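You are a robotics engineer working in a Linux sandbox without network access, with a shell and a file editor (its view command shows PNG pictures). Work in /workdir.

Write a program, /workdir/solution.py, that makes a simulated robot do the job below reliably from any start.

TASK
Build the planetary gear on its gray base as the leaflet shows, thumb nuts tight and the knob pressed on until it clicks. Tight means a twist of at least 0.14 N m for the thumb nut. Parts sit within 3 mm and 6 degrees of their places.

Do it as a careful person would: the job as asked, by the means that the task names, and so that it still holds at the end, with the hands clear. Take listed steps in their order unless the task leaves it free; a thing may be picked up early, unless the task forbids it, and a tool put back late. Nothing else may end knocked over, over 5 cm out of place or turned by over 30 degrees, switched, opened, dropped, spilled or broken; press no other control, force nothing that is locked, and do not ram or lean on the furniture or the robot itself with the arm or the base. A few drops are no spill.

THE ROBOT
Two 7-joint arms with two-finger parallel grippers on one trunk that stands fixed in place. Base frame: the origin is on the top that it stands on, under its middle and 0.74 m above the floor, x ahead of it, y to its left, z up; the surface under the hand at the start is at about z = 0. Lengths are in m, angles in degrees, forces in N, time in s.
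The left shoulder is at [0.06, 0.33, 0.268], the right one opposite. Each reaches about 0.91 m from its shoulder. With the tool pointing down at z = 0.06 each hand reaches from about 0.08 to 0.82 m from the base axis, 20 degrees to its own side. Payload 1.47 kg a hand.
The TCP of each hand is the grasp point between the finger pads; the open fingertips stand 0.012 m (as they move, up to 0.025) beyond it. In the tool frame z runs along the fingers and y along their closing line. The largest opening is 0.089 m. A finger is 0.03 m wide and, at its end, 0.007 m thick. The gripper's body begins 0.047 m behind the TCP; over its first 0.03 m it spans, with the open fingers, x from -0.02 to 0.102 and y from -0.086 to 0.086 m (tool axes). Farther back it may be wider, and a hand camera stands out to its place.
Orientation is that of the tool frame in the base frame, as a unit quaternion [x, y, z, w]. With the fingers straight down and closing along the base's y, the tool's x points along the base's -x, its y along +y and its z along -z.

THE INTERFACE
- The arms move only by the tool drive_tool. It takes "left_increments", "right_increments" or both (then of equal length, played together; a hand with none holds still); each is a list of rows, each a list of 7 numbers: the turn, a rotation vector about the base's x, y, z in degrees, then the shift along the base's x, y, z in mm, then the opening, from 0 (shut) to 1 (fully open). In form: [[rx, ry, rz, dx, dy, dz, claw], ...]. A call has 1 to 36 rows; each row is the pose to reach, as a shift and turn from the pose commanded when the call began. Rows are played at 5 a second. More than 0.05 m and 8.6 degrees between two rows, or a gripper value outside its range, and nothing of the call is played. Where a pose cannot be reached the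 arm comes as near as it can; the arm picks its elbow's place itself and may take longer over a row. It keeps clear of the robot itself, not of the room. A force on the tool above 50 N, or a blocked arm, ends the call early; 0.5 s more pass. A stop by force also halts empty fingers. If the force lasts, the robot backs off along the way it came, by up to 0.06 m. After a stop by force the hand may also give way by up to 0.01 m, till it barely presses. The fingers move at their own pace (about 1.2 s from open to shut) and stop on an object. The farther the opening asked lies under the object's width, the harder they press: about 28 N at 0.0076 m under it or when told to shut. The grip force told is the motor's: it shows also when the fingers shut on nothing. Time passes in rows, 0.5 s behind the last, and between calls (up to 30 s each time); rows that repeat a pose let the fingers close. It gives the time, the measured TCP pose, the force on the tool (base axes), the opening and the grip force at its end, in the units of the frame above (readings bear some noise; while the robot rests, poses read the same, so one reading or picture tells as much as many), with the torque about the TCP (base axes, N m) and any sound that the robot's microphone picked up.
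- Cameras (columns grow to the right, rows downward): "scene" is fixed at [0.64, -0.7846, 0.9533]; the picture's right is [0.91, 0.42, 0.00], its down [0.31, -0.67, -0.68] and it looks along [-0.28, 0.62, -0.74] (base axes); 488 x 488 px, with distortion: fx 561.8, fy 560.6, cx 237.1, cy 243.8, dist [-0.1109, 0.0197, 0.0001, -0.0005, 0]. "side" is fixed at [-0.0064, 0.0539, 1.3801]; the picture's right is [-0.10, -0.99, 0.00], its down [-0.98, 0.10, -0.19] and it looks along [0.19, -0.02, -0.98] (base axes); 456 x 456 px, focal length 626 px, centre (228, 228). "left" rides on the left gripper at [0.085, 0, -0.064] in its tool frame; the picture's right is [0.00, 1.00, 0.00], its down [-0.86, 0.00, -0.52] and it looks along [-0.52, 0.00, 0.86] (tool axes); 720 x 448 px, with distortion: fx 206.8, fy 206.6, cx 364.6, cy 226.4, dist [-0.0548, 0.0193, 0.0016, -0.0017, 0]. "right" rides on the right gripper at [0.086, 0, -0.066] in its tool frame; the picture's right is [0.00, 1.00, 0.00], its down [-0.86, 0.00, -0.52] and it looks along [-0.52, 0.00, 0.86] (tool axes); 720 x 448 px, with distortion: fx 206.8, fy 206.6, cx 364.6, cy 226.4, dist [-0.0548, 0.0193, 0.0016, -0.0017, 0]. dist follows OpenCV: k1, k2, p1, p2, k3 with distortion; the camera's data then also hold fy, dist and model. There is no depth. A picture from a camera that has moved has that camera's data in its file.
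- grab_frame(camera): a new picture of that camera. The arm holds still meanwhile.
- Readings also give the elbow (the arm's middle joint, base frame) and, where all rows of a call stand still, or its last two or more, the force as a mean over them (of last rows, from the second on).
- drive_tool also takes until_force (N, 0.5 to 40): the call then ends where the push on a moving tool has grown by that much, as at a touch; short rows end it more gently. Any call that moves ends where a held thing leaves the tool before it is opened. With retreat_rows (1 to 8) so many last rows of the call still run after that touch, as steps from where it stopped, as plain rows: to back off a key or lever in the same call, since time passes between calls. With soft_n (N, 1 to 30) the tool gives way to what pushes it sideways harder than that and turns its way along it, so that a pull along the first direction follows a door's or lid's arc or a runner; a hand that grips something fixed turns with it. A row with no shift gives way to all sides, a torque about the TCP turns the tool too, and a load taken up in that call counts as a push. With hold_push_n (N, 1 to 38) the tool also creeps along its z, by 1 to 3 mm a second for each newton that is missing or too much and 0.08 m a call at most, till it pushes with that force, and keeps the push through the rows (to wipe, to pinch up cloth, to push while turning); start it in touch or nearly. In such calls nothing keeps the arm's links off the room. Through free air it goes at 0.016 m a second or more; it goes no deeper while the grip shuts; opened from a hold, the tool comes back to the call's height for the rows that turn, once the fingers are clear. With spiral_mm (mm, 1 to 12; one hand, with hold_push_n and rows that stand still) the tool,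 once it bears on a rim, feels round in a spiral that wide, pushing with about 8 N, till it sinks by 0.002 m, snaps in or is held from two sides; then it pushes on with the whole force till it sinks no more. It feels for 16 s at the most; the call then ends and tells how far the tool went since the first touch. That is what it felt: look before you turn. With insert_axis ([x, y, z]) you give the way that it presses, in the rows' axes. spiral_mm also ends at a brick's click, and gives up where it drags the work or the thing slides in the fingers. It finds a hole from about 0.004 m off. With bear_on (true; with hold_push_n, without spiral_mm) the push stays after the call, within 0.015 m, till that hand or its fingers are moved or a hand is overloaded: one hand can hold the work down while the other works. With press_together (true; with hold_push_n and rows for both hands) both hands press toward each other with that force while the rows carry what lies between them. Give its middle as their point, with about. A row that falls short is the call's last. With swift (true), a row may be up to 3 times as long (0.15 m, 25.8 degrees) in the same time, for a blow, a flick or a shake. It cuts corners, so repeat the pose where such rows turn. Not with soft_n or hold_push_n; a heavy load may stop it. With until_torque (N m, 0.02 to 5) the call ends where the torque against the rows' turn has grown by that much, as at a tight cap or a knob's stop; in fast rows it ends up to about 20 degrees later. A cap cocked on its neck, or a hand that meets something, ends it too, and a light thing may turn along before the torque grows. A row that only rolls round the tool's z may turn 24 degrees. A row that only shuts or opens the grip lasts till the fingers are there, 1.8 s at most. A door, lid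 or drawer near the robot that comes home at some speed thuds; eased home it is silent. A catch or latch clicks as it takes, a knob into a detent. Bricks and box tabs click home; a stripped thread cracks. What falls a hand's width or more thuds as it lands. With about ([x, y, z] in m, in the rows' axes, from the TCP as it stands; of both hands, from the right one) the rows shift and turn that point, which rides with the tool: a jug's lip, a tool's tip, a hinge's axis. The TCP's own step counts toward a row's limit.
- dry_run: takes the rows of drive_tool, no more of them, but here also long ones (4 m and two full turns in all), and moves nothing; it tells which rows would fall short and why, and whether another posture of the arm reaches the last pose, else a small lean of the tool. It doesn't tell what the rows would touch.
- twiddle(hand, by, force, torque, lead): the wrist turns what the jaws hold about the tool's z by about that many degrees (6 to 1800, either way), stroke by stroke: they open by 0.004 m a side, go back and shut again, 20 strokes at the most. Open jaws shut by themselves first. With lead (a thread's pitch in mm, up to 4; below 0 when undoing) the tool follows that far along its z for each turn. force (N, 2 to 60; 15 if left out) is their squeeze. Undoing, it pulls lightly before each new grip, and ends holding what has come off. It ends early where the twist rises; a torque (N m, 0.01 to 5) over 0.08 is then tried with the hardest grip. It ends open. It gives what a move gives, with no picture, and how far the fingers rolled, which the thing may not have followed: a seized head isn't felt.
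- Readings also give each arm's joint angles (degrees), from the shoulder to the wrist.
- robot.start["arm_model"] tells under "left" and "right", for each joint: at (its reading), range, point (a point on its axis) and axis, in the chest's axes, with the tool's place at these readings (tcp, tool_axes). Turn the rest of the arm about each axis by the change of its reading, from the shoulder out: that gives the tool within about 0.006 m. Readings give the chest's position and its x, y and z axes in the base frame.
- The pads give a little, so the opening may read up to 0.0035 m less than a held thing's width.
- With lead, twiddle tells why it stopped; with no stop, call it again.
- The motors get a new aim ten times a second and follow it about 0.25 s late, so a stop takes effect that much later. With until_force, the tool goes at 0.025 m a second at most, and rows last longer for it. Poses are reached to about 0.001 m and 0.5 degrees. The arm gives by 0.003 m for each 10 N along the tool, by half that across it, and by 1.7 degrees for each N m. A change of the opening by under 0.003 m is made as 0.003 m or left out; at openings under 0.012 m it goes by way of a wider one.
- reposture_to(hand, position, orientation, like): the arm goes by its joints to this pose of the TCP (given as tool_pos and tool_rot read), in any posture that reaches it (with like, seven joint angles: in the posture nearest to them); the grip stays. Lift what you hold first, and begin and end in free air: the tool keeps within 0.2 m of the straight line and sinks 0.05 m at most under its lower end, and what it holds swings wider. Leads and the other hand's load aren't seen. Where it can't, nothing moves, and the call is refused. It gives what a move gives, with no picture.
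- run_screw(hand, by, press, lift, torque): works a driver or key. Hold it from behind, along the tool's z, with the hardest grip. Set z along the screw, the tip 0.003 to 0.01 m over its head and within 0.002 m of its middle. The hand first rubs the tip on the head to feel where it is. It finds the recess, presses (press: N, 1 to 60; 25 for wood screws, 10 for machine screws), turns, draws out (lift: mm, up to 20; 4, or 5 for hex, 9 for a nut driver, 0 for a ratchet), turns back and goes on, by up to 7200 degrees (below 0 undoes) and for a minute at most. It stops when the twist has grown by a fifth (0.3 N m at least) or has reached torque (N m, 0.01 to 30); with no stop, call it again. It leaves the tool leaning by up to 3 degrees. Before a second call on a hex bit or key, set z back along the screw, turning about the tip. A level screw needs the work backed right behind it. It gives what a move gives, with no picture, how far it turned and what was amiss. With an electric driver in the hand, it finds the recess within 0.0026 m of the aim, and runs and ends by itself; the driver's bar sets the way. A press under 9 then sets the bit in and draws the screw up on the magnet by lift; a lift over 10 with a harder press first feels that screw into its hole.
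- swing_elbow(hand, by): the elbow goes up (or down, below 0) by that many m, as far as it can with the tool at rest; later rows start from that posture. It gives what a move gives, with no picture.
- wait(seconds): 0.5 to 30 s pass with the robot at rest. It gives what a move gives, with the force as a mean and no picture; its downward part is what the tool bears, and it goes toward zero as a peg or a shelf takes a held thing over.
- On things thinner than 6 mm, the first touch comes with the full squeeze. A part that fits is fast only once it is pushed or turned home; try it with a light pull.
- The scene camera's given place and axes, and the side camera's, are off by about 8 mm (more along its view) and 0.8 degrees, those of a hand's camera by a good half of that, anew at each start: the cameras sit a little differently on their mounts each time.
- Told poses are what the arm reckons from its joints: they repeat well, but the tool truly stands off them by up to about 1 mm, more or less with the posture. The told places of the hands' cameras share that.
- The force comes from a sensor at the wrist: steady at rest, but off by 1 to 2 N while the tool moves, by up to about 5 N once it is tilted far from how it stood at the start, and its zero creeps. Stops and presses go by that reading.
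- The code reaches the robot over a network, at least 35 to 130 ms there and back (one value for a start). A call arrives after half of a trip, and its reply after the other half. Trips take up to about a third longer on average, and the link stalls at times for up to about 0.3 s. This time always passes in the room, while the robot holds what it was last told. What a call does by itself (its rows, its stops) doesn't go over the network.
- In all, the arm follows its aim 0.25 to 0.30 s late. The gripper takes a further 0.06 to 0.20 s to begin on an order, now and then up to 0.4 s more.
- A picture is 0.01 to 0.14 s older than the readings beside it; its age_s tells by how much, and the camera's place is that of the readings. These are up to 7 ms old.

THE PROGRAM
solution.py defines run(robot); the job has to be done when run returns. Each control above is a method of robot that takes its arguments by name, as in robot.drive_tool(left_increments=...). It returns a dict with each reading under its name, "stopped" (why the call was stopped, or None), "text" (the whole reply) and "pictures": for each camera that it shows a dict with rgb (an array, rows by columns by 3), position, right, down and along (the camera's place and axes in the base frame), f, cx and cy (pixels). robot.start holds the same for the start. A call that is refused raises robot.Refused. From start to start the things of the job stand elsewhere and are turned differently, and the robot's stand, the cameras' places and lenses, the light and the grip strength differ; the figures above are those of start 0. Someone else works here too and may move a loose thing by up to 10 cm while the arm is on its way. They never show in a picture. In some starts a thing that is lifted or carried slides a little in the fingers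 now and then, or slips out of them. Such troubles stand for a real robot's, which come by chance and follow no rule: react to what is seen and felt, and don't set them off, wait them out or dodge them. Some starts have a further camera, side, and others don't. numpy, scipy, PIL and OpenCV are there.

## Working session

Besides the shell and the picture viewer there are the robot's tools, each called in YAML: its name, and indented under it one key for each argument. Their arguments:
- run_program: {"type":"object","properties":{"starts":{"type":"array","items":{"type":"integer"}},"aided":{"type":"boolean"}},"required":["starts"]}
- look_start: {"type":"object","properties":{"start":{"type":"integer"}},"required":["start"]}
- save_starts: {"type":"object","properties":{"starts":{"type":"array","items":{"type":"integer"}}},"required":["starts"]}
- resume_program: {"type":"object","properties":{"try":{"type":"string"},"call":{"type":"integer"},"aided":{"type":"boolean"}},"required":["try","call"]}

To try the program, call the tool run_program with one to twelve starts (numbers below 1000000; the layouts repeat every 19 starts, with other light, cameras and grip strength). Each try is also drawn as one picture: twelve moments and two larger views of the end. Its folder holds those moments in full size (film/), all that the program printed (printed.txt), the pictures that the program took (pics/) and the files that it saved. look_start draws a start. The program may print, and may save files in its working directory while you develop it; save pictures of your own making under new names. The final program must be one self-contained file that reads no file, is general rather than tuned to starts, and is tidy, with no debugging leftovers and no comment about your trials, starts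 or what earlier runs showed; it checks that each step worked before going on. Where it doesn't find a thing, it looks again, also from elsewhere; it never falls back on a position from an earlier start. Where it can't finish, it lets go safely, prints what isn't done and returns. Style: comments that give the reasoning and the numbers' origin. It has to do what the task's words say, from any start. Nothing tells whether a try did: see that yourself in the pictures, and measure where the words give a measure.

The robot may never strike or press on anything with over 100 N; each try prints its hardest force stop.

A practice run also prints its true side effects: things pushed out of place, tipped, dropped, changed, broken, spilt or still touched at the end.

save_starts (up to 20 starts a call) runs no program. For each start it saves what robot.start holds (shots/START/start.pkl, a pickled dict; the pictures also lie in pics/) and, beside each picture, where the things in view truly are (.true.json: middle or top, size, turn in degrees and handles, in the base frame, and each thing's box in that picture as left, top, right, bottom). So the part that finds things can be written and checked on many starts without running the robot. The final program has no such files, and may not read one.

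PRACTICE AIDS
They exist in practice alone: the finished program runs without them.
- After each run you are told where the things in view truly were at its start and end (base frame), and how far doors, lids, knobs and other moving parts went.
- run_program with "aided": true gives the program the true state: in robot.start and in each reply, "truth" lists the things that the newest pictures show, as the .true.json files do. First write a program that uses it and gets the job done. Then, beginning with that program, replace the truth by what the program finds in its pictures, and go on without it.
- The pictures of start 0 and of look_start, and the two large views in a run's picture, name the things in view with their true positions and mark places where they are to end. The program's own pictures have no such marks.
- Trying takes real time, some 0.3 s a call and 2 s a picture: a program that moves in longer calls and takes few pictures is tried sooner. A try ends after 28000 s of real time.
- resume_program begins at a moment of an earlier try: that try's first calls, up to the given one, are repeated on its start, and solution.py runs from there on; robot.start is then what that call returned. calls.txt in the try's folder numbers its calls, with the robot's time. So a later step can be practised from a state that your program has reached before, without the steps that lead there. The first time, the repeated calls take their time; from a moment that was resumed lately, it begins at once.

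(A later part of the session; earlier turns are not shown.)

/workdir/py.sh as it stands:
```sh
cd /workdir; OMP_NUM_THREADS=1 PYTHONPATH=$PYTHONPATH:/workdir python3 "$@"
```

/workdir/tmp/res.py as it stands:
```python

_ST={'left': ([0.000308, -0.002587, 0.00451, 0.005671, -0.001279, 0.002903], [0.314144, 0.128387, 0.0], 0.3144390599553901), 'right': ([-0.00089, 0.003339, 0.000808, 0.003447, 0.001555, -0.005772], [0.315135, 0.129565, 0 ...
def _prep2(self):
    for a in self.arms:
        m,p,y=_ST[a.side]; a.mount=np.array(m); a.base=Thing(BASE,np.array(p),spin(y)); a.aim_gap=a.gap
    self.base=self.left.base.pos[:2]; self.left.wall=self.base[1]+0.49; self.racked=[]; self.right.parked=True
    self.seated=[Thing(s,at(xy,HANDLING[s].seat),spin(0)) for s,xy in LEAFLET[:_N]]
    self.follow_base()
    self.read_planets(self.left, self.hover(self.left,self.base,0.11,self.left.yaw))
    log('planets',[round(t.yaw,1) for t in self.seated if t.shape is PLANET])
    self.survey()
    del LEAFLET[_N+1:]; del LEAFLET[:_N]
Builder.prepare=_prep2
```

```bash
cd /workdir && cat src/a_head.py src/b_arm.py src/g_cell.py
```

```text
"""Builds the planetary gear of the leaflet on its gray base.

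Only the two hand cameras are used. Each is first calibrated on the base, whose outline and holes
are known. Every part is then looked at from straight above, taken from the top, looked at again
in the fingers, set in by feel and checked in a picture before the next one is fetched. A part that
has been moved, or has slipped out of the fingers, is sought from four sides, stood up and taken anew.

Lengths are in m and angles in degrees unless a name or a comment says otherwise.
"""
import math
from collections import namedtuple

import cv2
import numpy as np
from scipy.ndimage import gaussian_filter1d
from scipy.optimize import least_squares
from scipy.spatial.transform import Rotation

MM = 0.001
X, Y, Z = np.eye(3)


class Stuck(Exception):
    """The job can't be carried on; the text says why."""


class Setback(Exception):
    """One attempt has failed; another may work."""


class Lost(Setback):
    """A part is not where it should be; it has to be sought near the place given."""

    def __init__(self, why, place):
        super().__init__(why)
        self.place = place[:2]


def polar(radius, angle):
    a = np.radians(angle)
    return np.stack([radius * np.cos(a), radius * np.sin(a)], -1)


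def bearing_of(v):
    return math.degrees(math.atan2(v[1], v[0]))


def wrap(angle, period=360.0):
    return (angle + period / 2) % period - period / 2


def at(xy, z):
    """Points with these x and y, at the height z."""
    xy = np.asarray(xy, float)[..., :2]
    return np.concatenate([xy, np.broadcast_to(z, xy.shape[:-1])[..., None]], -1)


def unit(v):
    return v / np.maximum(np.linalg.norm(v, axis=-1, keepdims=True), 1e-12)


def spin(angle):
    """A turn about the upright."""
    return Rotation.from_euler("z", angle, degrees=True)


# ---------------------------------------------------------------------------------------------
# The arms
# ---------------------------------------------------------------------------------------------

FULL_GAP = 89 * MM
TIP = 25 * MM           # the fingertips stand this far beyond the TCP at openings under 40 mm
CAMERA_OUT = 85 * MM    # from the tool's axis
TRAVEL_Z = 0.14         # TCP height of an empty hand: its tips clear the finished gear by 29 mm


def tool(yaw, lean=0.0):
    """Fingers down. At yaw 0 the camera is on the -x side; a lean above 0 raises the camera."""
    return Rotation.from_euler("ZY", [yaw, 180 + lean], degrees=True)


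def hand_balls(gap):
    """The hand as balls (x, y, z, radius) in the tool frame, sized from the robot's description."""
    balls = [(85, 0, -66, 22), (50, 0, -85, 20), (0, 0, -87, 40), (-50, 0, -135, 35),
             (0, 0, -165, 50), (0, 0, -235, 55)]
    for s in (-1, 1):
        y = gap / MM / 2
        balls += [(x, s * (y + 3.5), 21.5, 3.5) for x in (-12, -6, 0, 6, 12)]                   # the pad's end
        balls += [(x, s * (y + 3.5), z, 3.5) for x in (-12, 12) for z in (14, 6, -2, -10)]      # its sides
        balls += [(x, s * (y + 10.5), 13.5, 3.5) for x in (-5, 5)]                              # its backing
        balls += [(0, s * (y + 16), -18, 12), (0, s * 52, -45, 15), (0, s * 45, -87, 40)]
    return np.array(balls) * MM


class Arm:
    """One arm with its hand and camera."""

    def __init__(self, robot, side):
        self.robot, self.side, self.reply = robot, side, robot.start
        self.sign = 1 if side == "left" else -1
        model = robot.start["arm_model"][side]
        self.shoulder = np.array(robot.start["chest position"]) + model["point"][1]
        self.shoulder[:2] = (np.array(robot.start["chest position"]) + model["point"][0])[:2]
        self.limits = np.array(model["range"])
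        self.aim, self.aim_rot, self.aim_gap = self.pos, self.rot, FULL_GAP
        self.mount = np.zeros(6)    # the correction of its camera's told place
        self.base = None        # the base as this arm reckons it
        self.wall = math.inf    # y of the wall on the left
        self.parked = False
        self.held = None        # the part in its fingers, in the tool frame

    def read(self, name):
        return np.array(self.reply[f"{self.side}_{name}"], float)

    @property
    def pos(self):
        return self.read("tool_pos")

    @property
    def rot(self):
        return Rotation.from_quat(self.read("tool_rot"))

    @property
    def gap(self):
        return float(self.read("finger_gap"))

    @property
    def yaw(self):
        return bearing_of(self.aim_rot.apply([0, 1, 0])) - 90

    @property
    def load(self):
        """The held part in the robot's frame."""
        return self.held.out_of(self.pos, self.rot)

    def bearing(self, xy):
        return bearing_of(np.asarray(xy)[:2] - self.shoulder[:2])

    def distance(self, xy):
        return float(np.linalg.norm(np.asarray(xy)[:2] - self.shoulder[:2]))

    def within_reach(self, pos, least=0.215):
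        """The nearest place, on the same line from the shoulder, where the hand can point down."""
        b = self.bearing(pos)
        for distance in np.arange(np.clip(self.distance(pos), least, 0.68), 0.69, 0.01):
            pos = at(self.shoulder[:2] + polar(distance, b), pos[2])
            if self.posture(pos, tool(b + 180)) is not None:
                break
        return pos

    def posture(self, pos, rot):
        """Joint angles with the elbow straight above the arm's line, or None if there are none.

        Left to itself the arm lets its elbow drift outward, toward the wall; in this posture it
        takes the least room. The link sizes are those of the arm's model.
        """
        upper, upper_bend = math.hypot(0.293, 0.0525), math.atan2(0.0525, 0.293)
        fore, fore_bend = math.hypot(0.3425, 0.0775), math.atan2(0.0775, 0.3425)
        flange = pos - rot.apply([0, 0, 0.247]) - self.shoulder
        wrist = flange - at(polar(0.076, bearing_of(flange)), 0.0)
        for _ in range(30):     # the wrist's 76 mm offset turns with the forearm, hence the loop
            span = np.linalg.norm(wrist)
            if not 0.1 < span < upper + fore - 0.008:
                return None
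            slant = math.acos(wrist[2] / span)
            j2 = slant - math.acos((upper ** 2 + span ** 2 - fore ** 2) / (2 * upper * span)) - upper_bend
            pitch = slant + math.acos((fore ** 2 + span ** 2 - upper ** 2) / (2 * fore * span)) + fore_bend
            j1 = math.atan2(wrist[1], wrist[0])
            j5, j6, j7 = (Rotation.from_euler("ZY", [j1, pitch]).inv() * rot).as_euler("ZYZ")
            miss = flange + rot.apply(at(polar(0.076, -math.degrees(j7)), 0.0)) - wrist
            if np.linalg.norm(miss) < MM:
                joints = np.degrees([j1, j2, 0, pitch - j2, j5, j6, j7])
                joints[::2] *= -self.sign
                joints[6] = wrap(joints[6] - 180)
                free = (joints > self.limits[:, 0] + 2) & (joints < self.limits[:, 1] - 2)
                # Near the shoulder the elbow leans back, and its housing stands 0.11 m to the side.
                elbow = self.shoulder[1] + upper * math.sin(j2 + upper_bend) * math.sin(j1)
                bulge = 0.11 * math.cos(j1) + 0.055 * abs(math.sin(j1))
                return joints if free.all() and elbow + bulge < self.wall else None
            wrist = wrist + 0.6 * miss
        return None

    def finish(self, reply, guarded=False):
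        """Takes a reply. After a stop the next rows count from where the hand stands."""
        self.reply, self.parked, stop = reply, False, reply["stopped"]
        if stop:
            self.aim, self.aim_rot = self.pos, self.rot
        if self.held and (self.gap < 4 * MM or "left the tool" in str(stop)):     # the thinnest part is 8 mm wide
            self.held = None
            raise Lost("it slipped out of the fingers", self.pos)
        if stop and not guarded:
            raise Setback(stop)
        return stop

    def drive(self, pos=None, rot=None, gap=None, step=0.03, rest=1, **options):
        """A straight move in rows of the given step. Gives the reason of a stop, or None."""
        pos = self.aim if pos is None else np.asarray(pos, float)
        rot = self.aim_rot if rot is None else rot
        self.aim_gap = self.aim_gap if gap is None else min(gap, FULL_GAP)
        shift, turn = pos - self.aim, (rot * self.aim_rot.inv()).as_rotvec(degrees=True)
        n = min(36 - rest, math.ceil(max(np.linalg.norm(shift) / step, np.linalg.norm(turn) / 8, 1)))
        rows = [[*map(float, turn * k / n), *map(float, shift * k / n / MM), self.aim_gap / FULL_GAP]
                for k in [*range(1, n + 1)] + [n] * rest]
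        reply = self.robot.drive_tool(**{f"{self.side}_increments": rows}, **options)
        self.aim, self.aim_rot = pos, rot
        return self.finish(reply, guarded=bool(options))

    def reaches(self, pos):
        """Whether the hand could go straight to a place; the arm may be in its own way."""
        reply = self.robot.dry_run(**{f"{self.side}_increments": [[0, 0, 0, *map(float, (pos - self.aim) / MM), 0.5]]})
        return f"{self.side} hand would fall short" not in reply

    def steer(self, pos, rot, **options):
        """Like drive, but adds what the arm fell short of its last aim: friction holds it back alike on a like way."""
        return self.drive(pos + self.aim - self.pos, self.aim_rot * self.rot.inv() * rot, **options)

    def feel(self, width):
        """Feels in a spiral of this width (mm) for a hole, and pushes the part in. Gives whether it found one."""
        found = self.drive(rest=4, hold_push_n=8, spiral_mm=width, insert_axis=[0, 0, -1])
        self.aim, self.aim_rot = self.pos, self.rot
        return bool(found)

    def rise(self, z, step=0.03):
        if self.aim[2] < z:
            self.drive(at(self.aim, z), step=step, rest=0)

    def travel(self, pos, rot):
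        """A move by the joints through free air. Gives whether the hand got there."""
        joints = self.posture(pos, rot)
        if joints is None:
            return False
        try:
            reply = self.robot.reposture_to(hand=self.side, position=[*map(float, pos)],
                                            orientation=[*map(float, rot.as_quat())], like=[*map(float, joints)])
        except self.robot.Refused:
            return False
        self.aim, self.aim_rot = np.asarray(pos, float), rot
        self.finish(reply)
        return np.linalg.norm(self.pos - pos) < 5 * MM

    def view(self):
        """A new picture of this hand's camera."""
        view = View(self.robot.grab_frame(camera=self.side)["pictures"][self.side], self.mount)
        if self.base is not None:
            view.spare_fingers(self.pos, self.rot, self.gap)
        return view



# ---------------------------------------------------------------------------------------------
# Getting about the table
# ---------------------------------------------------------------------------------------------

LEAFLET_AHEAD = 0.24    # the hands keep clear of leaflets so far ahead of the base's middle


class Cell:
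    """Both arms, the room round them and what is known to stand on the table."""

    def __init__(self, robot):
        self.robot = robot
        self.arms = self.left, self.right = Arm(robot, "left"), Arm(robot, "right")
        self.base = None        # (x, y) of the base's middle
        self.base_in_doubt = False
        self.foot = LEAFLET_AHEAD, 0.0      # till it is measured: where the leaflet stands, and that line's slope
        self.things = []        # what stands loose on the table
        self.missed = []        # what no longer stands where it stood
        self.seated = []        # the parts built in, in the base's frame
        self.racked = [0, 1, 2]     # which of the rack's holes still have a pin

    def short_of_leaflets(self, places):
        """How far places lie in front of the leaflets' foot, and how far beside the leaflets.

        This kit's is 0.43 m wide and faces the base; the other kit's begins 0.52 m to the right of it.
        """
        ahead, left = (places[:, :2] - self.base).T
        front = np.where(left > -0.37, self.foot[0] + self.foot[1] * left, LEAFLET_AHEAD) - ahead
        return front, np.minimum(np.abs(left) - 0.215, left + 0.52)

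    def clearance(self, pos, rot, gap, but=None, loose=True):
        """How near the hand comes to anything but one part, or to fixed things alone, when lowered to this pose."""
        balls = hand_balls(gap)
        p, r = pos + rot.apply(balls[:, :3]), balls[:, 3]
        # The leaflets lean back by 30 degrees; the wall runs 0.5 m to the left of the base.
        front, beside = self.short_of_leaflets(p)
        leaflets, wall = np.maximum(front * 0.866 + p[:, 2] * 0.5, beside) - r, self.base[1] + 0.5 - p[:, 1] - r
        # Upright things as (x, y, radius, top): the table, the arms' columns and the mast with its clamp.
        posts = [(0, 0, 9, 0), *[(*arm.shoulder[:2], 0.07, 0.4) for arm in self.arms],
                 (0, 0, 0.04, 2), (0.02, 0, 0.055, 0.11)]
        if loose:
            others = [thing for thing in self.things + self.built(self.left) if thing is not but]
            posts += [post for thing in others for post in thing.posts()]
        x, y, radius, top = np.transpose(posts)[..., None]
        # Heights are known best, so room above a thing counts eightfold. The distance from the leaflets
        # counts for less, and least on long moves, whose way the arm picks itself.
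        room = np.maximum(np.hypot(p[:, 0] - x, p[:, 1] - y) - radius - r, 8 * (p[:, 2] - top - r))
        return float(min(room.min(), wall.min(), leaflets.min() / (3 if loose else 5)))

    def built(self, arm):
        """The base with its studs and all that is built on it, where this arm reckons them to be."""
        studs = [Thing(STUD, at(xy, BASE_TOP), spin(0)) for xy in STUDS]
        return [arm.base] + [thing.out_of(arm.base.pos, arm.base.rot) for thing in studs + self.seated]

    def way_is_free(self, arm, pos, rot):
        """Whether hand and elbow, on their arc round the shoulder, stay clear of leaflets and wall."""
        def state(p, r):
            b = arm.bearing(p)
            return np.array([arm.distance(p), b, p[2], (bearing_of(r.apply([0, 1, 0])) - 90 - b) % 360])

        way = [(at(arm.shoulder[:2] + polar(d, b), z), tool(b + turn))
               for d, b, z, turn in np.linspace(state(arm.aim, arm.aim_rot), state(pos, rot), 16)]
        room = [self.clearance(p, r, arm.aim_gap, loose=False) for p, r in way]
        bent = [arm.posture(p, tool(arm.bearing(p) + 180)) is None for p, _ in way]
        return min(room) >= min(7 * MM, room[0], room[-1]) - MM and any(bent) <= (bent[0] or bent[-1])

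    def go(self, arm, pos, rot):
        """Takes a hand to a pose above all loose things. Gives whether it got there."""
        other = self.right if arm is self.left else self.left
        if not other.parked:
            self.park(other)
        return self.swing(arm, pos, rot)

    def swing(self, arm, pos, rot):
        """Moves one arm; where the direct way isn't free, it is drawn in first. Gives whether it got there."""
        def drawn_in(p, r):
            inner = arm.within_reach(np.minimum(p, at(self.base + [0.1, 0.25], 1.0)), 0.33)
            return inner, spin(arm.bearing(inner) - arm.bearing(p)) * r

        arm.rise(min(TRAVEL_Z, pos[2]))
        if arm.posture(pos, rot) is None:
            return False
        stops = [(pos, rot)]
        if self.base is not None and not self.way_is_free(arm, pos, rot):
            stops = [drawn_in(arm.aim, arm.aim_rot), drawn_in(pos, rot)] + stops
        return [arm.travel(*stop) for stop in stops][-1]

    def park(self, arm):
        """Puts a hand high and to its own side, out of the other's way."""
        if self.base is None:
            y = 0.36 if arm is self.left else -0.42
        else:
            y = max(0.36, self.base[1] + 0.34) if arm is self.left else min(-0.42, self.base[1] - 0.7)
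        pos = arm.within_reach(np.array([0.27, y, 0.38]))
        arm.parked = self.swing(arm, pos, tool(arm.bearing(pos) - 25 * arm.sign))

    def hover(self, arm, xy, z, yaw):
        """Goes as near to an upright pose as the arm allows, and takes a picture there."""
        pos = arm.within_reach(at(xy, z))
        for change in (0, 15, -30):     # the wrist has a blind sector of 14 degrees
            rot = tool(yaw + change)
            if (self.base is None or self.clearance(pos, rot, arm.aim_gap, loose=False) > 0) and self.go(arm, pos, rot):
                return arm.view()
        return None

    def find_base(self):
        """Finds the base: in the first pictures, else from above the table."""
        best = max(find_square(View(self.robot.start["pictures"][arm.side], arm.mount)) for arm in self.arms)
        for arm, x, y in ((self.left, 0.36, 0.15), (self.left, 0.36, 0.34), (self.right, 0.36, -0.1),
                          (self.left, 0.48, 0.15), (self.right, 0.36, -0.35)):
            if best[0] > 0.85:
                break
            view = self.hover(arm, (x, y), 0.3, 0)
            best = max(best, find_square(view)) if view else best
        if best[0] < 0.7:
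            raise Stuck("the base was not found")
        self.base = np.array(best[1:3])
        self.left.wall = self.base[1] + 0.49
        return best[1:]

    def calibrate(self, arm, guess):
        """Calibrates one hand's camera on the base. Gives whether it worked."""
        views = []
        for quarter in range(4):
            yaw = arm.bearing(self.base) + 45 + 90 * quarter
            # Two heights tell a tilted camera from a shifted one. At the lower one the open
            # fingers are still 19 mm above the tallest loose part, the sun.
            for out, z in ((0.04, 0.15), (CAMERA_OUT, 0.095))[::1 if quarter % 2 == 0 else -1]:
                views.append(self.hover(arm, self.base + polar(out, yaw), z, yaw))
        views = [view for view in views if view]
        for depth in (0, -15 * MM, 15 * MM) if len(views) >= 4 else ():
            mount, base, met = calibrate(views, guess, depth)
            if met > 0.5:
                arm.mount, arm.base = mount, Thing(BASE, at(base, 0.0), spin(base[2]))
                merit, *foot = find_leaflet(views, base[:2])
                if merit > 0.55:
                    self.foot = foot
                return True
        return False

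    def base_stands(self, arm, view):
        """Whether a picture shows the base where it was. One picture tells its place to about 1 mm."""
        seen = arm.base.moved().fit([view], ON_A_LEVEL, (5, 3, 1.5, 1.2))
        off = np.linalg.norm(seen.pos - arm.base.pos) + STUD_CIRCLE * (seen.rot * arm.base.rot.inv()).magnitude()
        return seen.merit > 0.25 and off < 1.8 * MM

    def follow_base(self):
        """Measures the base's place anew; it stands loose, and the twist on a nut can shift it."""
        arm, views = self.look_round(self.base)
        was, reaches = arm.base, (8, 5, 3, 1.5, 1.2)
        now = was.moved().fit(views, ON_A_LEVEL, reaches)
        if now.merit < 0.3 and views:
            _, x, y, yaw = max(map(find_square, views))
            now = Thing(BASE, (x, y, 0), spin(was.yaw + wrap(yaw - was.yaw, 90))).fit(views, ON_A_LEVEL, reaches)
        if now.merit < 0.3:
            raise Stuck("the base is no longer to be seen")
        for arm in self.arms:
            arm.base = Thing(BASE, arm.base.pos + now.pos - was.pos, spin(arm.base.yaw + now.yaw - was.yaw))
        self.base, self.base_in_doubt = self.left.base.pos[:2], False

    def on_table(self, places):
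        """Which places lie beside the base, short of the table's far end and not on a leaflet's pictures."""
        local = self.left.base.rot.inv().apply(places - self.left.base.pos)
        front, beside = self.short_of_leaflets(places)
        return (np.abs(local[:, :2]).max(1) > BASE_HALF) & (front > np.where(beside > -20 * MM, -0.17, -5 * MM))

    def note(self, view, kinds):
        """Brings the list of loose things up to date with a picture."""
        def slant(thing):
            return np.linalg.norm((thing.pos - view.place)[:2]) / view.place[2]

        def shown(thing):
            return thing.edges(view)[3]

        old = [thing for thing in self.things if thing.shape in kinds and thing.stands and slant(thing) < STEEPEST]
        found = [thing for shape in kinds for thing in candidates(view, shape, spins(shape), 0.0, self.on_table)]
        # The rack's outline is the same either way round; its holes tell which way it lies.
        found += [Thing(RACK, thing.pos, spin(180) * thing.rot) for thing in found if thing.shape is RACK]
        for thing in found:
            thing.fit([view], ON_A_LEVEL, (6, 4, 1.5, 1.2) if thing.shape is RACK else (3, 2, 1.5, 1.2))
        anew = [Thing(thing.shape, thing.pos, thing.rot).fit([view], ON_A_LEVEL, (5, 3, 1.5, 1.2)) for thing in old]
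        found = [thing for thing in found + anew if thing.merit > LEAST_MERIT[thing.shape] and shown(thing) > 0.45]
        for thing in found:     # a slanting or partial sight is less sure
            thing.rank = thing.merit - LEAST_MERIT[thing.shape] - 0.2 * slant(thing) - 0.3 * (1 - shown(thing))
        # What is in plain view goes by this picture alone, unless it shows faintly, as in the hand's shadow.
        gone = [thing for thing, now in zip(old, anew) if slant(thing) < 0.7 and shown(thing) > 0.9
                and not FAINT < now.merit / LEAST_MERIT[thing.shape] <= 1]
        kept = [thing for thing in self.things if thing.hole is None and thing not in gone]
        # Of all that claim one spot, the best seen is believed.
        self.things = []
        for thing in sorted(found + kept, key=lambda thing: -thing.rank):
            if not any(overlap(thing, other) for other in self.things):
                self.things.append(thing)
        self.missed += [thing for thing in gone if not any(overlap(thing, other) for other in self.things)]
        for rack in [thing for thing in self.things if thing.shape is RACK][:1]:
            self.things += self.pins(rack, self.racked)

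    @staticmethod
    def pins(rack, holes):
        """The pins that stand in these holes of the rack."""
        pins = [Thing(PIN, rack.pos + rack.rot.apply(RACK_PINS[hole]), rack.rot, [rack]) for hole in holes]
        for pin, hole in zip(pins, holes):
            pin.hole, pin.rank = hole, 0.0
        return pins

    def spots(self, shift=0.0):
        """Places from which the pictures cover the table round the base; those of the right arm come first."""
        places = [(x + shift, self.base[1] + y + shift) for k, y in enumerate((-0.41, -0.19, 0.03, 0.25))
                  for x in (0.185, 0.345, 0.5)[::-1 if k % 2 else 1]]
        places.insert(3, (0.63, self.base[1] - 0.35 + shift))     # between the leaflets the table goes on
        return sorted(places, key=lambda xy: self.looker(xy) is self.left)

    def looker(self, xy):
        return self.left if self.left.distance(xy) < 0.62 and xy[1] > -0.15 else self.right

    def survey(self, shift=0.0):
        """Looks over the whole table. With a shift it does so from other places."""
        for xy in self.spots(shift):
            view = self.hover(self.looker(xy), xy, 0.15, 0)
            if view:
                self.note(view, KINDS)

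    def look_round(self, xy):
        """Pictures of a place from four sides, and the arm that took them."""
        arm = self.looker(xy)
        views = [self.hover(arm, xy, TRAVEL_Z, arm.bearing(xy) + turn) for turn in (45, 135, 225, 315)]
        return arm, [view for view in views if view]

    def search(self, shape, xy, arm, views, guesses=()):
        """Seeks a part that may lie anyhow near a place. Gives it or None. guesses are further poses to try."""
        def near(places, radius=0.14):
            return np.linalg.norm(places[:, :2] - xy, axis=1) < radius

        def resting(levels, tilts, allowed):
            most = 200 if shape is PIN else 6
            return [triangulate(thing, view, views) for view in views for level in levels for tilt in tilts
                    for thing in candidates(view, shape, tilted(shape, tilt), level, allowed, most)]

        def on_the_table():
            return resting([0.0], RESTS[shape], lambda places: near(places) & self.on_table(places))

        def on_other_things():
            if shape in (RING, CARRIER):
                rough = by_colour(shape, views,
                                  lambda places: near(places, 0.2) & (self.short_of_leaflets(places)[0] > 0))
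                return [thing.fit(views, ANYHOW, (6, 4)) for thing in rough]
            return resting([BASE_TOP, 45 * MM], np.arange(0, 91 if shape in EITHER_WAY else 181, 22.5),
                           lambda places: near(places) & (np.linalg.norm(places[:, :2] - self.base, axis=1) < 0.1))

        def judged(thing):
            # A chance fit lies on known things or among other edges. The gear has more edges than are modelled.
            weight = 0.3 if self.on_table(thing.middle[None])[0] else 0.15
            thing.merit += weight * (np.clip(thing.stands_out(views), -0.3, 0.6) - 0.1)
            return thing

        known = self.things + self.built(arm)
        for view in views:
            view.discount(known)
        found = [judged(Thing(shape, thing.pos, thing.rot, known).fit(views, ANYHOW, WIDE)) for thing in guesses]
        for rough in (on_the_table, on_other_things):
            distinct = []
            for thing in sorted(rough(), key=lambda thing: -thing.merit):
                if len(distinct) < 16 and not any(alike(thing, one) for one in distinct) and thing.sunk(known) < 0.3:
                    distinct.append(thing)
            found += [judged(settled(thing, views, known)) for thing in distinct]
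            best = max(found, key=lambda thing: thing.merit, default=None)
            if best and best.merit > max(LEAST_MERIT[shape] + 0.1, 0.4):
                break
        return best
```

```bash
cd /workdir && cat tmp/devrun.py; echo ------; cat tmp/drops.py; echo ------; cat tmp/p.py; echo -----; cat mk.sh ev.sh sg.sh; cat tmp/t46.py; cat tmp/ends.py; ls; ls runs 2>/dev/null | tail -30
```

```text
import builtins, traceback, pickle, time
def print(*a): log('##', *a); _P.append(' '.join(map(str, a))[:90])
_P = []
_TN = {'bearing':'ball bearing','pin':'planet pin','bushing':'flanged bushing','planet gear':'planet gear','spacer':'tall spacer','sun gear':'sun gear','ring gear':'ring gear','carrier':'carrier plate','thumb nut':'thumb nut','knob':'hand knob'}
def _true(robot, thing):
    T = [t for t in (robot.truth or []) if t['name'] == _TN[thing.shape.name]]
    if not T: return ''
    t = min(T, key=lambda t: np.linalg.norm(t['centre'] - thing.middle))
    return 'TRUE %s yaw %.0f tilt %.0f' % (_f(np.array(t['centre']) - thing.middle), wrap(t['yaw'] - thing.yaw, thing.shape.period) if thing.shape.lobes else 0, t['tilt'])
def _wrap(name, after):
    f = getattr(Builder, name)
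    def g(self, *a):
        pre = a[0].load if name == 'inspect' else None; t0 = time.process_time()
        r = f(self, *a); self.dt = time.process_time() - t0; after(self, r, pre, *a); return r
    setattr(Builder, name, g)
_wrap('inspect', lambda s, r, pre, arm: log('#H', pre.shape.name[:4], 'pic', s.robot.pics, 'took', _f(arm.load.pos - pre.pos), _true(s.robot, pre)))
_wrap('check', lambda s, r, pre, seat, view: log('#C', seat.shape.name[:4], 'pic', s.robot.pics, '%s m%.2f ok' % (_f(r.pos - seat.pos), r.merit) if r else 'NOT', _true(s.robot, seat)))
def _srch(s, r, pre, shape, xy, arm, views, *g):
    log('#S', shape.name[:4], 'pic', s.robot.pics, 'at', _f(xy, 1000, 0), '%d views %.0fs' % (len(views), s.dt), r and '%s tilt %.0f m%.2f %s' % (_f(r.middle), math.degrees(math.acos(np.clip(r.axis[2], -1, 1))), r.merit, _true(s.robot, r)))
    pickle.dump(dict(shape=shape.name, xy=xy, n=len(views), pic=s.robot.pics, mount=arm.mount, side=arm.side, truth=s.robot.truth, base=(arm.base.pos, arm.base.yaw), gap=arm.gap,
        things=[(t.shape.name, t.pos, t.rot.as_quat()) for t in s.things], seated=[(t.shape.name, t.pos, t.rot.as_quat()) for t in s.seated]), open('search%03d.pkl' % s.robot.pics, 'wb'))
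_wrap('search', _srch)
_wrap('base_stands', lambda s, r, pre, arm, view: log('#B', r))
_wrap('follow_base', lambda s, r, pre: log('#B now', _f(s.left.base.pos), '%.2f' % s.left.base.yaw))
def _prep(s, r, pre):
    log('#B start', _f(s.left.base.pos), '%.2f' % s.left.base.yaw)
    pickle.dump({a.side: (a.mount, a.base.pos, a.base.yaw) for a in s.arms}, open('cal.pkl', 'wb'))
_wrap('prepare', _prep)
_take = Builder.take
def _tk(self, thing):
    log('#F', thing.shape.name, ' '.join('%s%s%.0f' % (t.shape.name[:3], _f(t.pos[:2], 1000, 0), t.merit * 100) for t in [thing] + [t for t in self.things if t is not thing and (t.shape is thing.shape or not self.seated)]))
    return _take(self, thing)
Builder.take = _tk
_run = run
def run(robot):
    robot = Proxy(robot)
    try: _run(robot)
    except Exception: log(traceback.format_exc()); _P.append(traceback.format_exc()[-150:])
    builtins.print('\n'.join(_P[-6:]))
------
# ---- harness: induced drops ----
_bring = Builder.bring
_S = {'rng': None, 'done': set()}
def _br(self, arm, pos, rots):
    if _S['rng'] is None: _S['rng'] = np.random.default_rng(int(abs(self.left.mount[0]) * 1e8))
    rng = _S['rng']; step = len(self.seated)
    to_seat = np.linalg.norm(pos[:2] - self.base) < 0.06
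    if not to_seat or step in _S['done']: return _bring(self, arm, pos, rots)
    _S['done'].add(step)
    if rng.random() > DROP_P.get(arm.held.shape, DROP_P[None]): return _bring(self, arm, pos, rots)
    mode = rng.choice(['table', 'table', 'near', 'over', 'low']); shape = arm.held.shape
    start = arm.aim.copy(); v = np.zeros(3)
    if mode == 'table': v = unit(at(pos - start, 0.0)) * 0.04
    else:
        rot = _bring(self, arm, pos, rots)
        if rot is None: return rot
        if mode == 'low': self.lower(arm, at(pos, HANDLING[shape].entry + 20 * MM), rot)
        if mode == 'near':
            d = unit(at(start - pos, 0.0)); arm.drive(arm.aim + d * 0.08); v = -d * 0.02
    log('#D', shape.name, mode, _f(arm.pos))
    g = (arm.gap + 0.012) / FULL_GAP
    rows = [[0, 0, 0, *map(float, v * k * 1000), 0.0 if k < 1 else g] for k in range(1, 4)] + [[0, 0, 0, *map(float, v * 3000), 0.0]] * 4
    r = self.robot.drive_tool(**{arm.side + '_increments': rows}); arm.aim = arm.aim + 3 * v
    arm.finish(r, True); arm.drive(gap=0.0)
    log('#D not lost?', arm.gap)
    return _bring(self, arm, pos, rots)
Builder.bring = _br
------
DROP_P = {None: 0.08, SUN: 0.5, CARRIER: 0.8, RING: 0.8, KNOB: 0.6, NUT: 0.25, SPACER: 0.15}
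-----
# usage: mk.sh extra.py  -> solution.py = program + dev tail + extra
cd /workdir; cat src/*.py devtail.py "$@" > solution.py; python3 -m py_compile solution.py
# usage: ev.sh RUNDIR -> events, runs of searches cut short
grep -E '^#(D|S|#)|NOT|^Trace|Error|False$' /workdir/runs/$1/log.txt | sed -E 's/^## The //; s/ views/v/; s/ yaw [-0-9]+ tilt/ t/; s/ pic [0-9]+ at \[[^]]*\]//' | cut -c1-100 | awk '/^#S/{n++; if(n>2) next} !/^#S/{n=0} {print}' | head -${2:-30}
# usage: sg.sh RUNDIR PATTERN NTH N -> compact lines from the NTH match on
awk -v p="$2" -v k="$3" '$0~p{n++} n>=k{print}' /workdir/runs/$1/log.txt | grep -v 'pic#' | grep -vE 'repo .* 1(39|40|49|50)\.[0-9]\]|dry every' | sed -E "s/ T\[[^]]*\]//; s/STOP the force.*as was as/STOP/; s/.until_force.: /uf/; s/\[\('head.*//; s/hold_push_n.*spiral_mm/spiral/; s/, .insert_axis.*-1\]\}//" | cut -c1-125 | head -$4
import os,sys; os.chdir('/workdir'); sys.path.insert(0,'.'); sys.path.insert(0,'tmp')
from dev import *
from t45 import *
def chain(c,t):
    o=''
    for k in range(3):
        r=room(c,t); o+=' room %.1f'%r
        if r>=-1: break
        t0=time.process_time(); m=next(c.ways_out(t),None)
        if m is None: o+=' no way out %.1fs'%(time.process_time()-t0); break
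        o+=' -> %s at %.0f to axis, %.1fs'%(np.round(m[0][:2]*1000),wrap(bearing_of(m[0])-bearing_of(t.axis),180),time.process_time()-t0); t=t.moved(m[0])
    return o
def job2(n):
    c=cell(n); P=[t for t in poses(c,n,400) if np.linalg.norm(t.middle[:2]-c.base)<0.04][:25]
    H=[t for t in P if c.is_hemmed_in(t)]
    return '%d %s %d/%d\n'%(n,LEAFLET[n][0].name,len(H),len(P))+'\n'.join('    '+chain(c,t) for t in H[:4])
if __name__=='__main__':
    c=cell(2); ax=unit(np.array([331.8-343,79.3-59,0]))
    t=Thing(PIN,[.343,.059,.0219],Rotation.from_euler('ZY',[bearing_of(ax),89],degrees=True)); print('115',chain(c,t))
    with Pool(2) as p: print('\n'.join(p.map(job2,[0,2,3,6,8,9,10,12],1)))
# usage: ends.py RUNPREFIX -> tmp/a.png: the last hand picture of the gear of each try (after the knob), cropped
import os,sys; os.chdir('/workdir'); sys.path.insert(0,'.')
import glob,cv2,json,numpy as np
ims=[]
for D in sorted(glob.glob('runs/%s_*'%sys.argv[1])):
    fs=sorted((f for f in glob.glob(D+'/pics/*.png')),key=lambda f:int(os.path.basename(f).split('_')[0]))
    im=cv2.imread(fs[-1])[130:350,255:475]; im=cv2.resize(im,(300,300),interpolation=cv2.INTER_CUBIC)
    cv2.putText(im,D.split('start')[1],(3,14),0,0.5,(0,255,255),1); ims.append(im)
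while len(ims)%5: ims.append(0*ims[0])
cv2.imwrite('tmp/a.png',np.vstack([np.hstack(ims[i:i+5]) for i in range(0,len(ims),5)]))
__pycache__
cam.py
dev.py
devtail.py
ev.sh
fitbase0.py
kin0.py
lg.sh
lib0.py
log.txt
mk.sh
mont.py
pics
py.sh
runs
seg.sh
sg.sh
shots
show.sh
solution.py
src
start0
sub.py
tmp
topview.py
037_start87
037_start97
038_start82
038_start85
038_start88
038_start89
038_start90
038_start91
039_start85
040_start70
041_start70
042_start100
042_start101
042_start102
042_start103
042_start104
042_start105
042_start106
042_start107
042_start108
042_start109
043_start110
043_start111
043_start112
043_start113
043_start114
043_start115
043_start116
043_start117
043_start118
```

```bash
cd /workdir && sh py.sh tmp/ends.py 043 && cat devtail.py tmp/t45.py && sh ev.sh 043_start115 40
```

```text
# ======== development only ========
_LOG = open('log.txt', 'w')
def log(*a): _LOG.write(' '.join(map(str, a)) + '\n'); _LOG.flush()
def _f(v, s=1000, n=1): return '[' + ' '.join('%.*f' % (n, x * s) for x in v) + ']'
class Proxy:
    def __init__(s, r): s.r = r; s.start = r.start; s.Refused = r.Refused; s.n = 0; s.last = r.start; s.pics = 0; s.truth = None
    def __getattr__(s, name):
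        def call(**kw):
            try: r = getattr(s.r, name)(**kw)
            except s.Refused as e:
                log('   REFUSED', name, str(e)[:90], kw.get('hand'), _f(kw.get('position', []))); raise
            if name == 'dry_run':
                log('   dry', r['text'][:200].replace('\n', ' ')); return r
            s.n += 1
            if name == 'grab_frame':
                s.pics += 1; s.truth = r.get('truth'); log('%4d pic#%d %s' % (s.n, s.pics, kw['camera'])); return r
            s.last = r
            d = kw.get('hand') or ('left' if 'left_increments' in kw else 'right' if 'right_increments' in kw else 'left')
            ex = [(k, v) for k, v in r.items() if not (k.startswith(('left', 'right', 'chest', 'hardest', 'stops so', 'stopped')) or k in ('t', 'text', 'pictures', 'truth'))]
            o = {k: v for k, v in kw.items() if k not in ('hand', 'left_increments', 'right_increments', 'position', 'orientation', 'like')}
            R = Rotation.from_quat(r[d + '_tool_rot'])
            log('%4d %s %s %.0f' % (s.n, name[:4], d[0], r['t']), _f(r[d + '_tool_pos']), 'y%.1f' % wrap(bearing_of(R.apply([0, 1, 0])) - 90), 'F' + _f(r[d + '_ft_force'], 1), 'T' + _f(r[d + '_ft_torque'], 1, 2), 'g%.1f' % (r[d + '_finger_gap'] * 1000), o or '', ('STOP ' + r['stopped'].split('): ')[-1][:50]) if r['stopped'] else '', ex or '')
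            return r
        return call
# share of poses of a part fallen on the base for which a grip with room exists
import os,sys; os.chdir('/workdir'); sys.path.insert(0,'.')
from dev import *
from multiprocessing import Pool
def cell(n):
    c,arm,sh,xy,V,T=load_search('runs/043_start115/search098.pkl'); c.things=[]; c.left.wall=c.base[1]+.49
    c.seated=[Thing(s,at(xy,HANDLING[s].seat),spin(0)) for s,xy in LEAFLET[:n]]
    return c
def poses(c,n,count):
    rng=np.random.default_rng(n); sh=LEAFLET[n][0]; known=c.built(c.left); out=[]
    for _ in range(3000):
        tilt=rng.choice(RESTS[sh][1:] if sh in (PIN,SUN) else RESTS[sh]); rot=Rotation.from_euler('ZY',[rng.uniform(0,360),tilt],degrees=True)
        mid=at(c.base+rng.uniform(-.06,.06,2),0.)
        t=Thing(sh,mid-rot.apply([0,0,sh.height/2]),rot); t.pos[2]=BASE_TOP+sh.depth(rot)+0.0003
        if t.sunk(known)==0: out.append(t)
        if len(out)==count: break
    return out
def room(c,t):
    w=c.best(c.ways_to_take(t),t)
    return -9 if w is None else c.clearance(w.pos,w.rot,w.gap,t)*1000
def job(n):
    c=cell(n); R=np.array([room(c,t) for t in poses(c,n,20)])
    return '%2d %-12s n=%d room>0 %.2f  >-1.5 %.2f  none %.2f'%(n,LEAFLET[n][0].name,len(R),(R>0).mean(),(R>-1.5).mean(),(R==-9).mean())
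if __name__=='__main__':
    with Pool(2) as p: print('\n'.join(p.map(job,[0,1,2,3,4,6,7,9,10,12],1)))
bearing: it slipped out of the fingers.
#S bear 4v 1s [530.7 272.2 5.5] tilt 0 m0.60 
pin: it slipped out of the fingers.
#S pin 4v 16s [330.9 81.0 22.2] tilt 89 m0.50 
pin: it is no longer where it was seen.
#S pin 4v 15s [331.8 79.3 21.9] tilt 88 m0.42 
pin: the hand met something on its way down.
pin: the hand met something on its way down.
pin: the hand met something on its way down.
pin: the hand met something on its way down.
pin: the hand met something on its way down.
pin: the hand met something on its way down.
pin: the hand met something on its way down.
pin: the hand met something on its way down.
## Stopped: the pin could not be built in. Not done: pin, pin, bushing, bushing, bushing, planet gea
```

View /workdir/tmp/a.png

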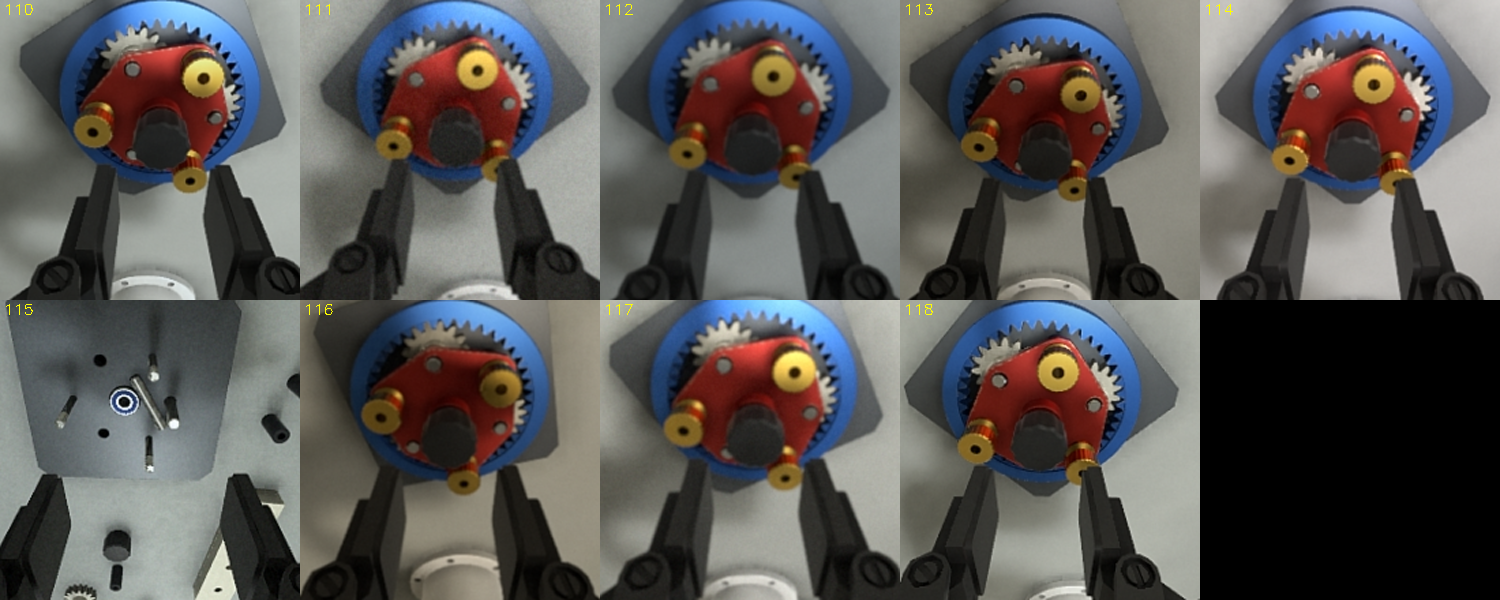

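```bash
cd /workdir && sh sg.sh 043_start115 '^#S pin' 1 60; head -c 1500 runs/043_start115/calls.txt; grep -n 'pic' runs/043_start115/log.txt | tail -5; cat tmp/mkres.py
```

```text
#S pin pic 93 at [327 73] 4 views 16s [330.9 81.0 22.2] tilt 89 m0.50 
#F pin pin[342 61]50 pin[442 -41]0
 327 driv l 496 [339.3 85.4 66.2] y-152.5 F[0.1 -1.0 0.1] g59.6 {uf5}  
## The pin: it is no longer where it was seen.
 329 driv l 498 [339.4 85.4 66.2] y-152.5 F[-0.1 -0.7 0.2] g66.9   
 330 driv l 499 [339.3 85.6 111.5] y-152.5 F[0.3 -0.7 -0.2] g66.9   
 331 driv l 500 [339.2 85.6 140.5] y-152.5 F[0.1 -0.2 -0.4] g66.9   
#S pin pic 98 at [331 81] 4 views 15s [331.8 79.3 21.9] tilt 88 m0.42 
#F pin pin[343 59]42 pin[442 -41]0
 341 driv l 538 [340.8 84.6 75.3] y30.3 F[-1.5 0.8 -0.2] g60.8 {uf5} STOP 
## The pin: the hand met something on its way down.
 342 driv l 539 [340.5 84.7 76.2] y30.3 F[-0.1 -0.4 0.0] g68.0   
 343 driv l 541 [340.5 84.7 121.1] y30.3 F[0.0 -0.7 -0.3] g68.0   
 344 driv l 542 [340.4 84.6 140.7] y30.3 F[0.7 -0.5 -0.8] g68.0   
#F pin pin[343 59]42 pin[442 -41]0
 345 repo l 548 [269.7 418.6 380.1] y-2.1 F[-0.1 -0.3 0.2] g68.0   
 347 driv r 556 [340.4 85.1 77.2] y-149.7 F[-0.6 1.4 0.7] g60.5 {uf5} STOP 
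## The pin: the hand met something on its way down.
 348 driv r 557 [341.0 84.3 77.1] y-149.7 F[0.4 0.0 0.1] g67.2   
 349 driv r 559 [340.4 83.8 122.5] y-149.7 F[0.3 0.0 -0.1] g67.2   
 350 driv r 560 [340.3 83.8 140.4] y-149.7 F[0.5 0.1 0.1] g67.2   
#F pin pin[343 59]42 pin[442 -41]0
 351 repo r 564 [269.9 -621.5 380.6] y-29.3 F[0.4 0.2 0.0] g67.2   
 353 driv l 570 [340.4 84.1 76.9] y-150.1 F[-0.4 -0.1 0.0] g59.9 {uf5} STOP 
## The pin: the hand met something on its way down.
 354 driv l 571 [340.4 84.1 76.9] y-150.1 F[0.1 -0.3 -0.3] g67.2   
 355 driv l 573 [340.5 84.1 122.0] y-150.1 F[0.2 -1.1 -0.5] g67.2   
 356 driv l 573 [340.9 84.0 140.1] y-150.1 F[0.0 -0.5 -0.2] g67.2   
#F pin pin[343 59]42 pin[442 -41]0
 357 repo l 576 [269.6 418.8 380.0] y-2.2 F[-0.2 -0.2 0.1] g67.2   
 359 driv r 587 [340.9 85.0 77.5] y30.0 F[-0.2 0.9 0.4] g60.5 {uf5} STOP 
## The pin: the hand met something on its way down.
 360 driv r 588 [340.7 83.7 77.5] y30.0 F[0.3 0.1 -0.1] g67.5   
 361 driv r 590 [340.8 84.3 122.6] y30.0 F[0.2 0.0 0.1] g67.5   
 362 driv r 591 [340.5 83.5 139.6] y30.0 F[0.2 0.1 0.0] g67.5   
#F pin pin[343 59]42 pin[442 -41]0
 363 repo r 598 [270.5 -621.5 380.1] y-29.1 F[0.1 0.0 0.2] g67.5   
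 365 driv l 608 [340.9 84.5 76.7] y30.1 F[0.1 -0.5 -0.6] g59.9 {uf5} STOP 
## The pin: the hand met something on its way down.
 366 driv l 609 [340.8 84.4 76.7] y30.1 F[0.2 -0.6 -0.5] g67.2   
 367 driv l 611 [340.3 84.6 121.5] y30.1 F[0.3 -1.1 -0.7] g67.2   
 368 driv l 612 [340.2 84.4 139.8] y30.1 F[0.1 -0.5 -0.7] g67.2   
#F pin pin[343 59]42 pin[442 -41]0
 369 repo l 618 [270.2 418.8 379.9] y-1.9 F[0.5 -0.6 -0.6] g67.2   
 371 driv r 625 [339.8 85.4 75.7] y-149.7 F[-1.5 1.9 0.0] g60.8 {uf5} STOP 
## The pin: the hand met something on its way down.
 372 driv r 626 [340.8 84.6 76.1] y-149.7 F[0.0 0.0 0.2] g68.0   
 373 driv r 628 [340.5 84.2 122.0] y-149.7 F[0.1 0.0 0.2] g68.0   
 374 driv r 629 [340.9 83.6 140.1] y-149.7 F[0.2 0.0 0.0] g68.0   
#F pin pin[343 59]42 pin[442 -41]0
 375 repo r 633 [269.9 -621.2 380.6] y-29.3 F[0.1 -0.1 0.1] g68.0   
 377 driv l 639 [340.3 84.6 75.4] y-149.7 F[-1.0 0.7 -0.4] g60.5 {uf5} STOP 
## The pin: the hand met something on its way down.
 378 driv l 640 [340.7 84.2 75.8] y-149.7 F[0.0 -0.6 -0.1] g67.5   
 379 driv l 642 [340.3 84.3 121.0] y-149.7 F[0.3 -0.9 -1.1] g67.5   
 380 driv l 642 [340.5 83.7 141.0] y-149.7 F[0.2 -0.4 -0.4] g67.5   
#F pin pin[343 59]42 pin[442 -41]0
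 381 repo l 645 [269.7 418.8 379.8] y-2.1 F[0.2 -0.7 -0.4] g67.5   
 383 driv r 656 [339.9 85.0 77.0] y30.1 F[-0.9 0.7 0.0] g60.5 {uf5} STOP 
## The pin: the hand met something on its way down.
1 8.3 s reposture_to
2 9.4 s reposture_to
3 9.5 s grab_frame
4 11.8 s reposture_to
5 11.9 s grab_frame
6 13.0 s reposture_to
7 13.1 s grab_frame
8 15.7 s reposture_to
9 15.8 s grab_frame
10 16.8 s drive_tool
11 17.8 s reposture_to
12 17.9 s grab_frame
13 20.7 s reposture_to
14 20.8 s grab_frame
15 21.9 s reposture_to
16 22.0 s grab_frame
17 24.6 s reposture_to
18 24.7 s grab_frame
19 25.8 s drive_tool
20 26.8 s reposture_to
21 26.9 s grab_frame
22 29.7 s reposture_to
23 32.2 s reposture_to
24 32.3 s grab_frame
25 33.4 s reposture_to
26 33.5 s grab_frame
27 36.1 s reposture_to
28 36.2 s grab_frame
29 37.3 s drive_tool
30 38.2 s reposture_to
31 38.4 s grab_frame
32 41.1 s reposture_to
33 41.2 s grab_frame
34 42.3 s reposture_to
35 42.4 s grab_frame
36 45.0 s reposture_to
37 45.1 s grab_frame
38 46.2 s drive_tool
39 47.2 s reposture_to
40 47.3 s grab_frame
41 54.5 s reposture_to
42 54.6 s grab_frame
43 56.9 s reposture_to
44 57.0 s grab_frame
45 59.7 s reposture_to
46 59.8 s grab_frame
47 63.2 s reposture_to
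48 63.3 s grab_frame
49 66.6 s reposture_to
50 73.7 s reposture_to
51 75.6 s reposture_to
52 75.7 s grab_frame
53 83.6 s reposture_to
54 89.8 s reposture_to
55 89.9 s grab_frame
56 93.1 s reposture_to
57 93.2 s grab_frame
58 96.9 s reposture_to
59 97.0 s grab_frame
60 100.0 s reposture_to
61 100.1 s grab_frame
62 102.6 s reposture_to
63 102.7 s grab_frame
64 106.0 s reposture_to
65 106.2 s grab_frame
66 108.8 s reposture_to
67 108.9 s grab_frame
68 111.8 s reposture_to
69 11406: 333 pic#95 left
408: 335 pic#96 left
410: 337 pic#97 left
412: 339 pic#98 left
413:#S pin pic 98 at [331 81] 4 views 15s [331.8 79.3 21.9] tilt 88 m0.42 
# usage: mkres.py RUNDIR searchNNN  -> tmp/res.py restores the state and goes on with a Lost at the search place
import sys,pickle,numpy as np
d=sys.argv[1]; cal=pickle.load(open(f'runs/{d}/cal.pkl','rb')); s=pickle.load(open(f'runs/{d}/{sys.argv[2]}.pkl','rb'))
L=lambda v:[round(float(x),6) for x in v]
st=dict(cal={k:(L(m),L(p),float(y)) for k,(m,p,y) in cal.items()},side=s['side'],base=(L(s['base'][0]),float(s['base'][1])),xy=L(s['xy']),
 things=[(n,L(p),L(q)) for n,p,q in s['things']],seated=[(n,L(p),L(q)) for n,p,q in s['seated']])
open('tmp/res.py','w').write('''
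_ST=%r
_SH={s.name:s for s in HANDLING}; _SH['rack']=RACK
def _prep2(self):
    b=_ST['cal'][_ST['side']]; dp=np.array(_ST['base'][0])-b[1]; dy=_ST['base'][1]-b[2]
    for a in self.arms:
        m,p,y=_ST['cal'][a.side]; a.mount=np.array(m); a.base=Thing(BASE,np.array(p)+dp,spin(y+dy)); a.aim_gap=a.gap
    self.base=self.left.base.pos[:2]; self.left.wall=self.base[1]+0.49; self.racked=[]; self.right.parked=True
    self.things=[Thing(_SH[n],p,Rotation.from_quat(q)) for n,p,q in _ST['things']]
    self.seated=[Thing(_SH[n],p,Rotation.from_quat(q)) for n,p,q in _ST['seated']]
    del LEAFLET[len(self.seated)+%d:]; del LEAFLET[:len(self.seated)]
Builder.prepare=_prep2
_att=Builder.attempt; _first=[1]
def _att2(self,shape,xy,tries):
    if _first: _first.pop(); raise Lost('resumed',np.array(_ST['xy']))
    return _att(self,shape,xy,tries)
Builder.attempt=_att2
'''%(st,int(sys.argv[3])))
```

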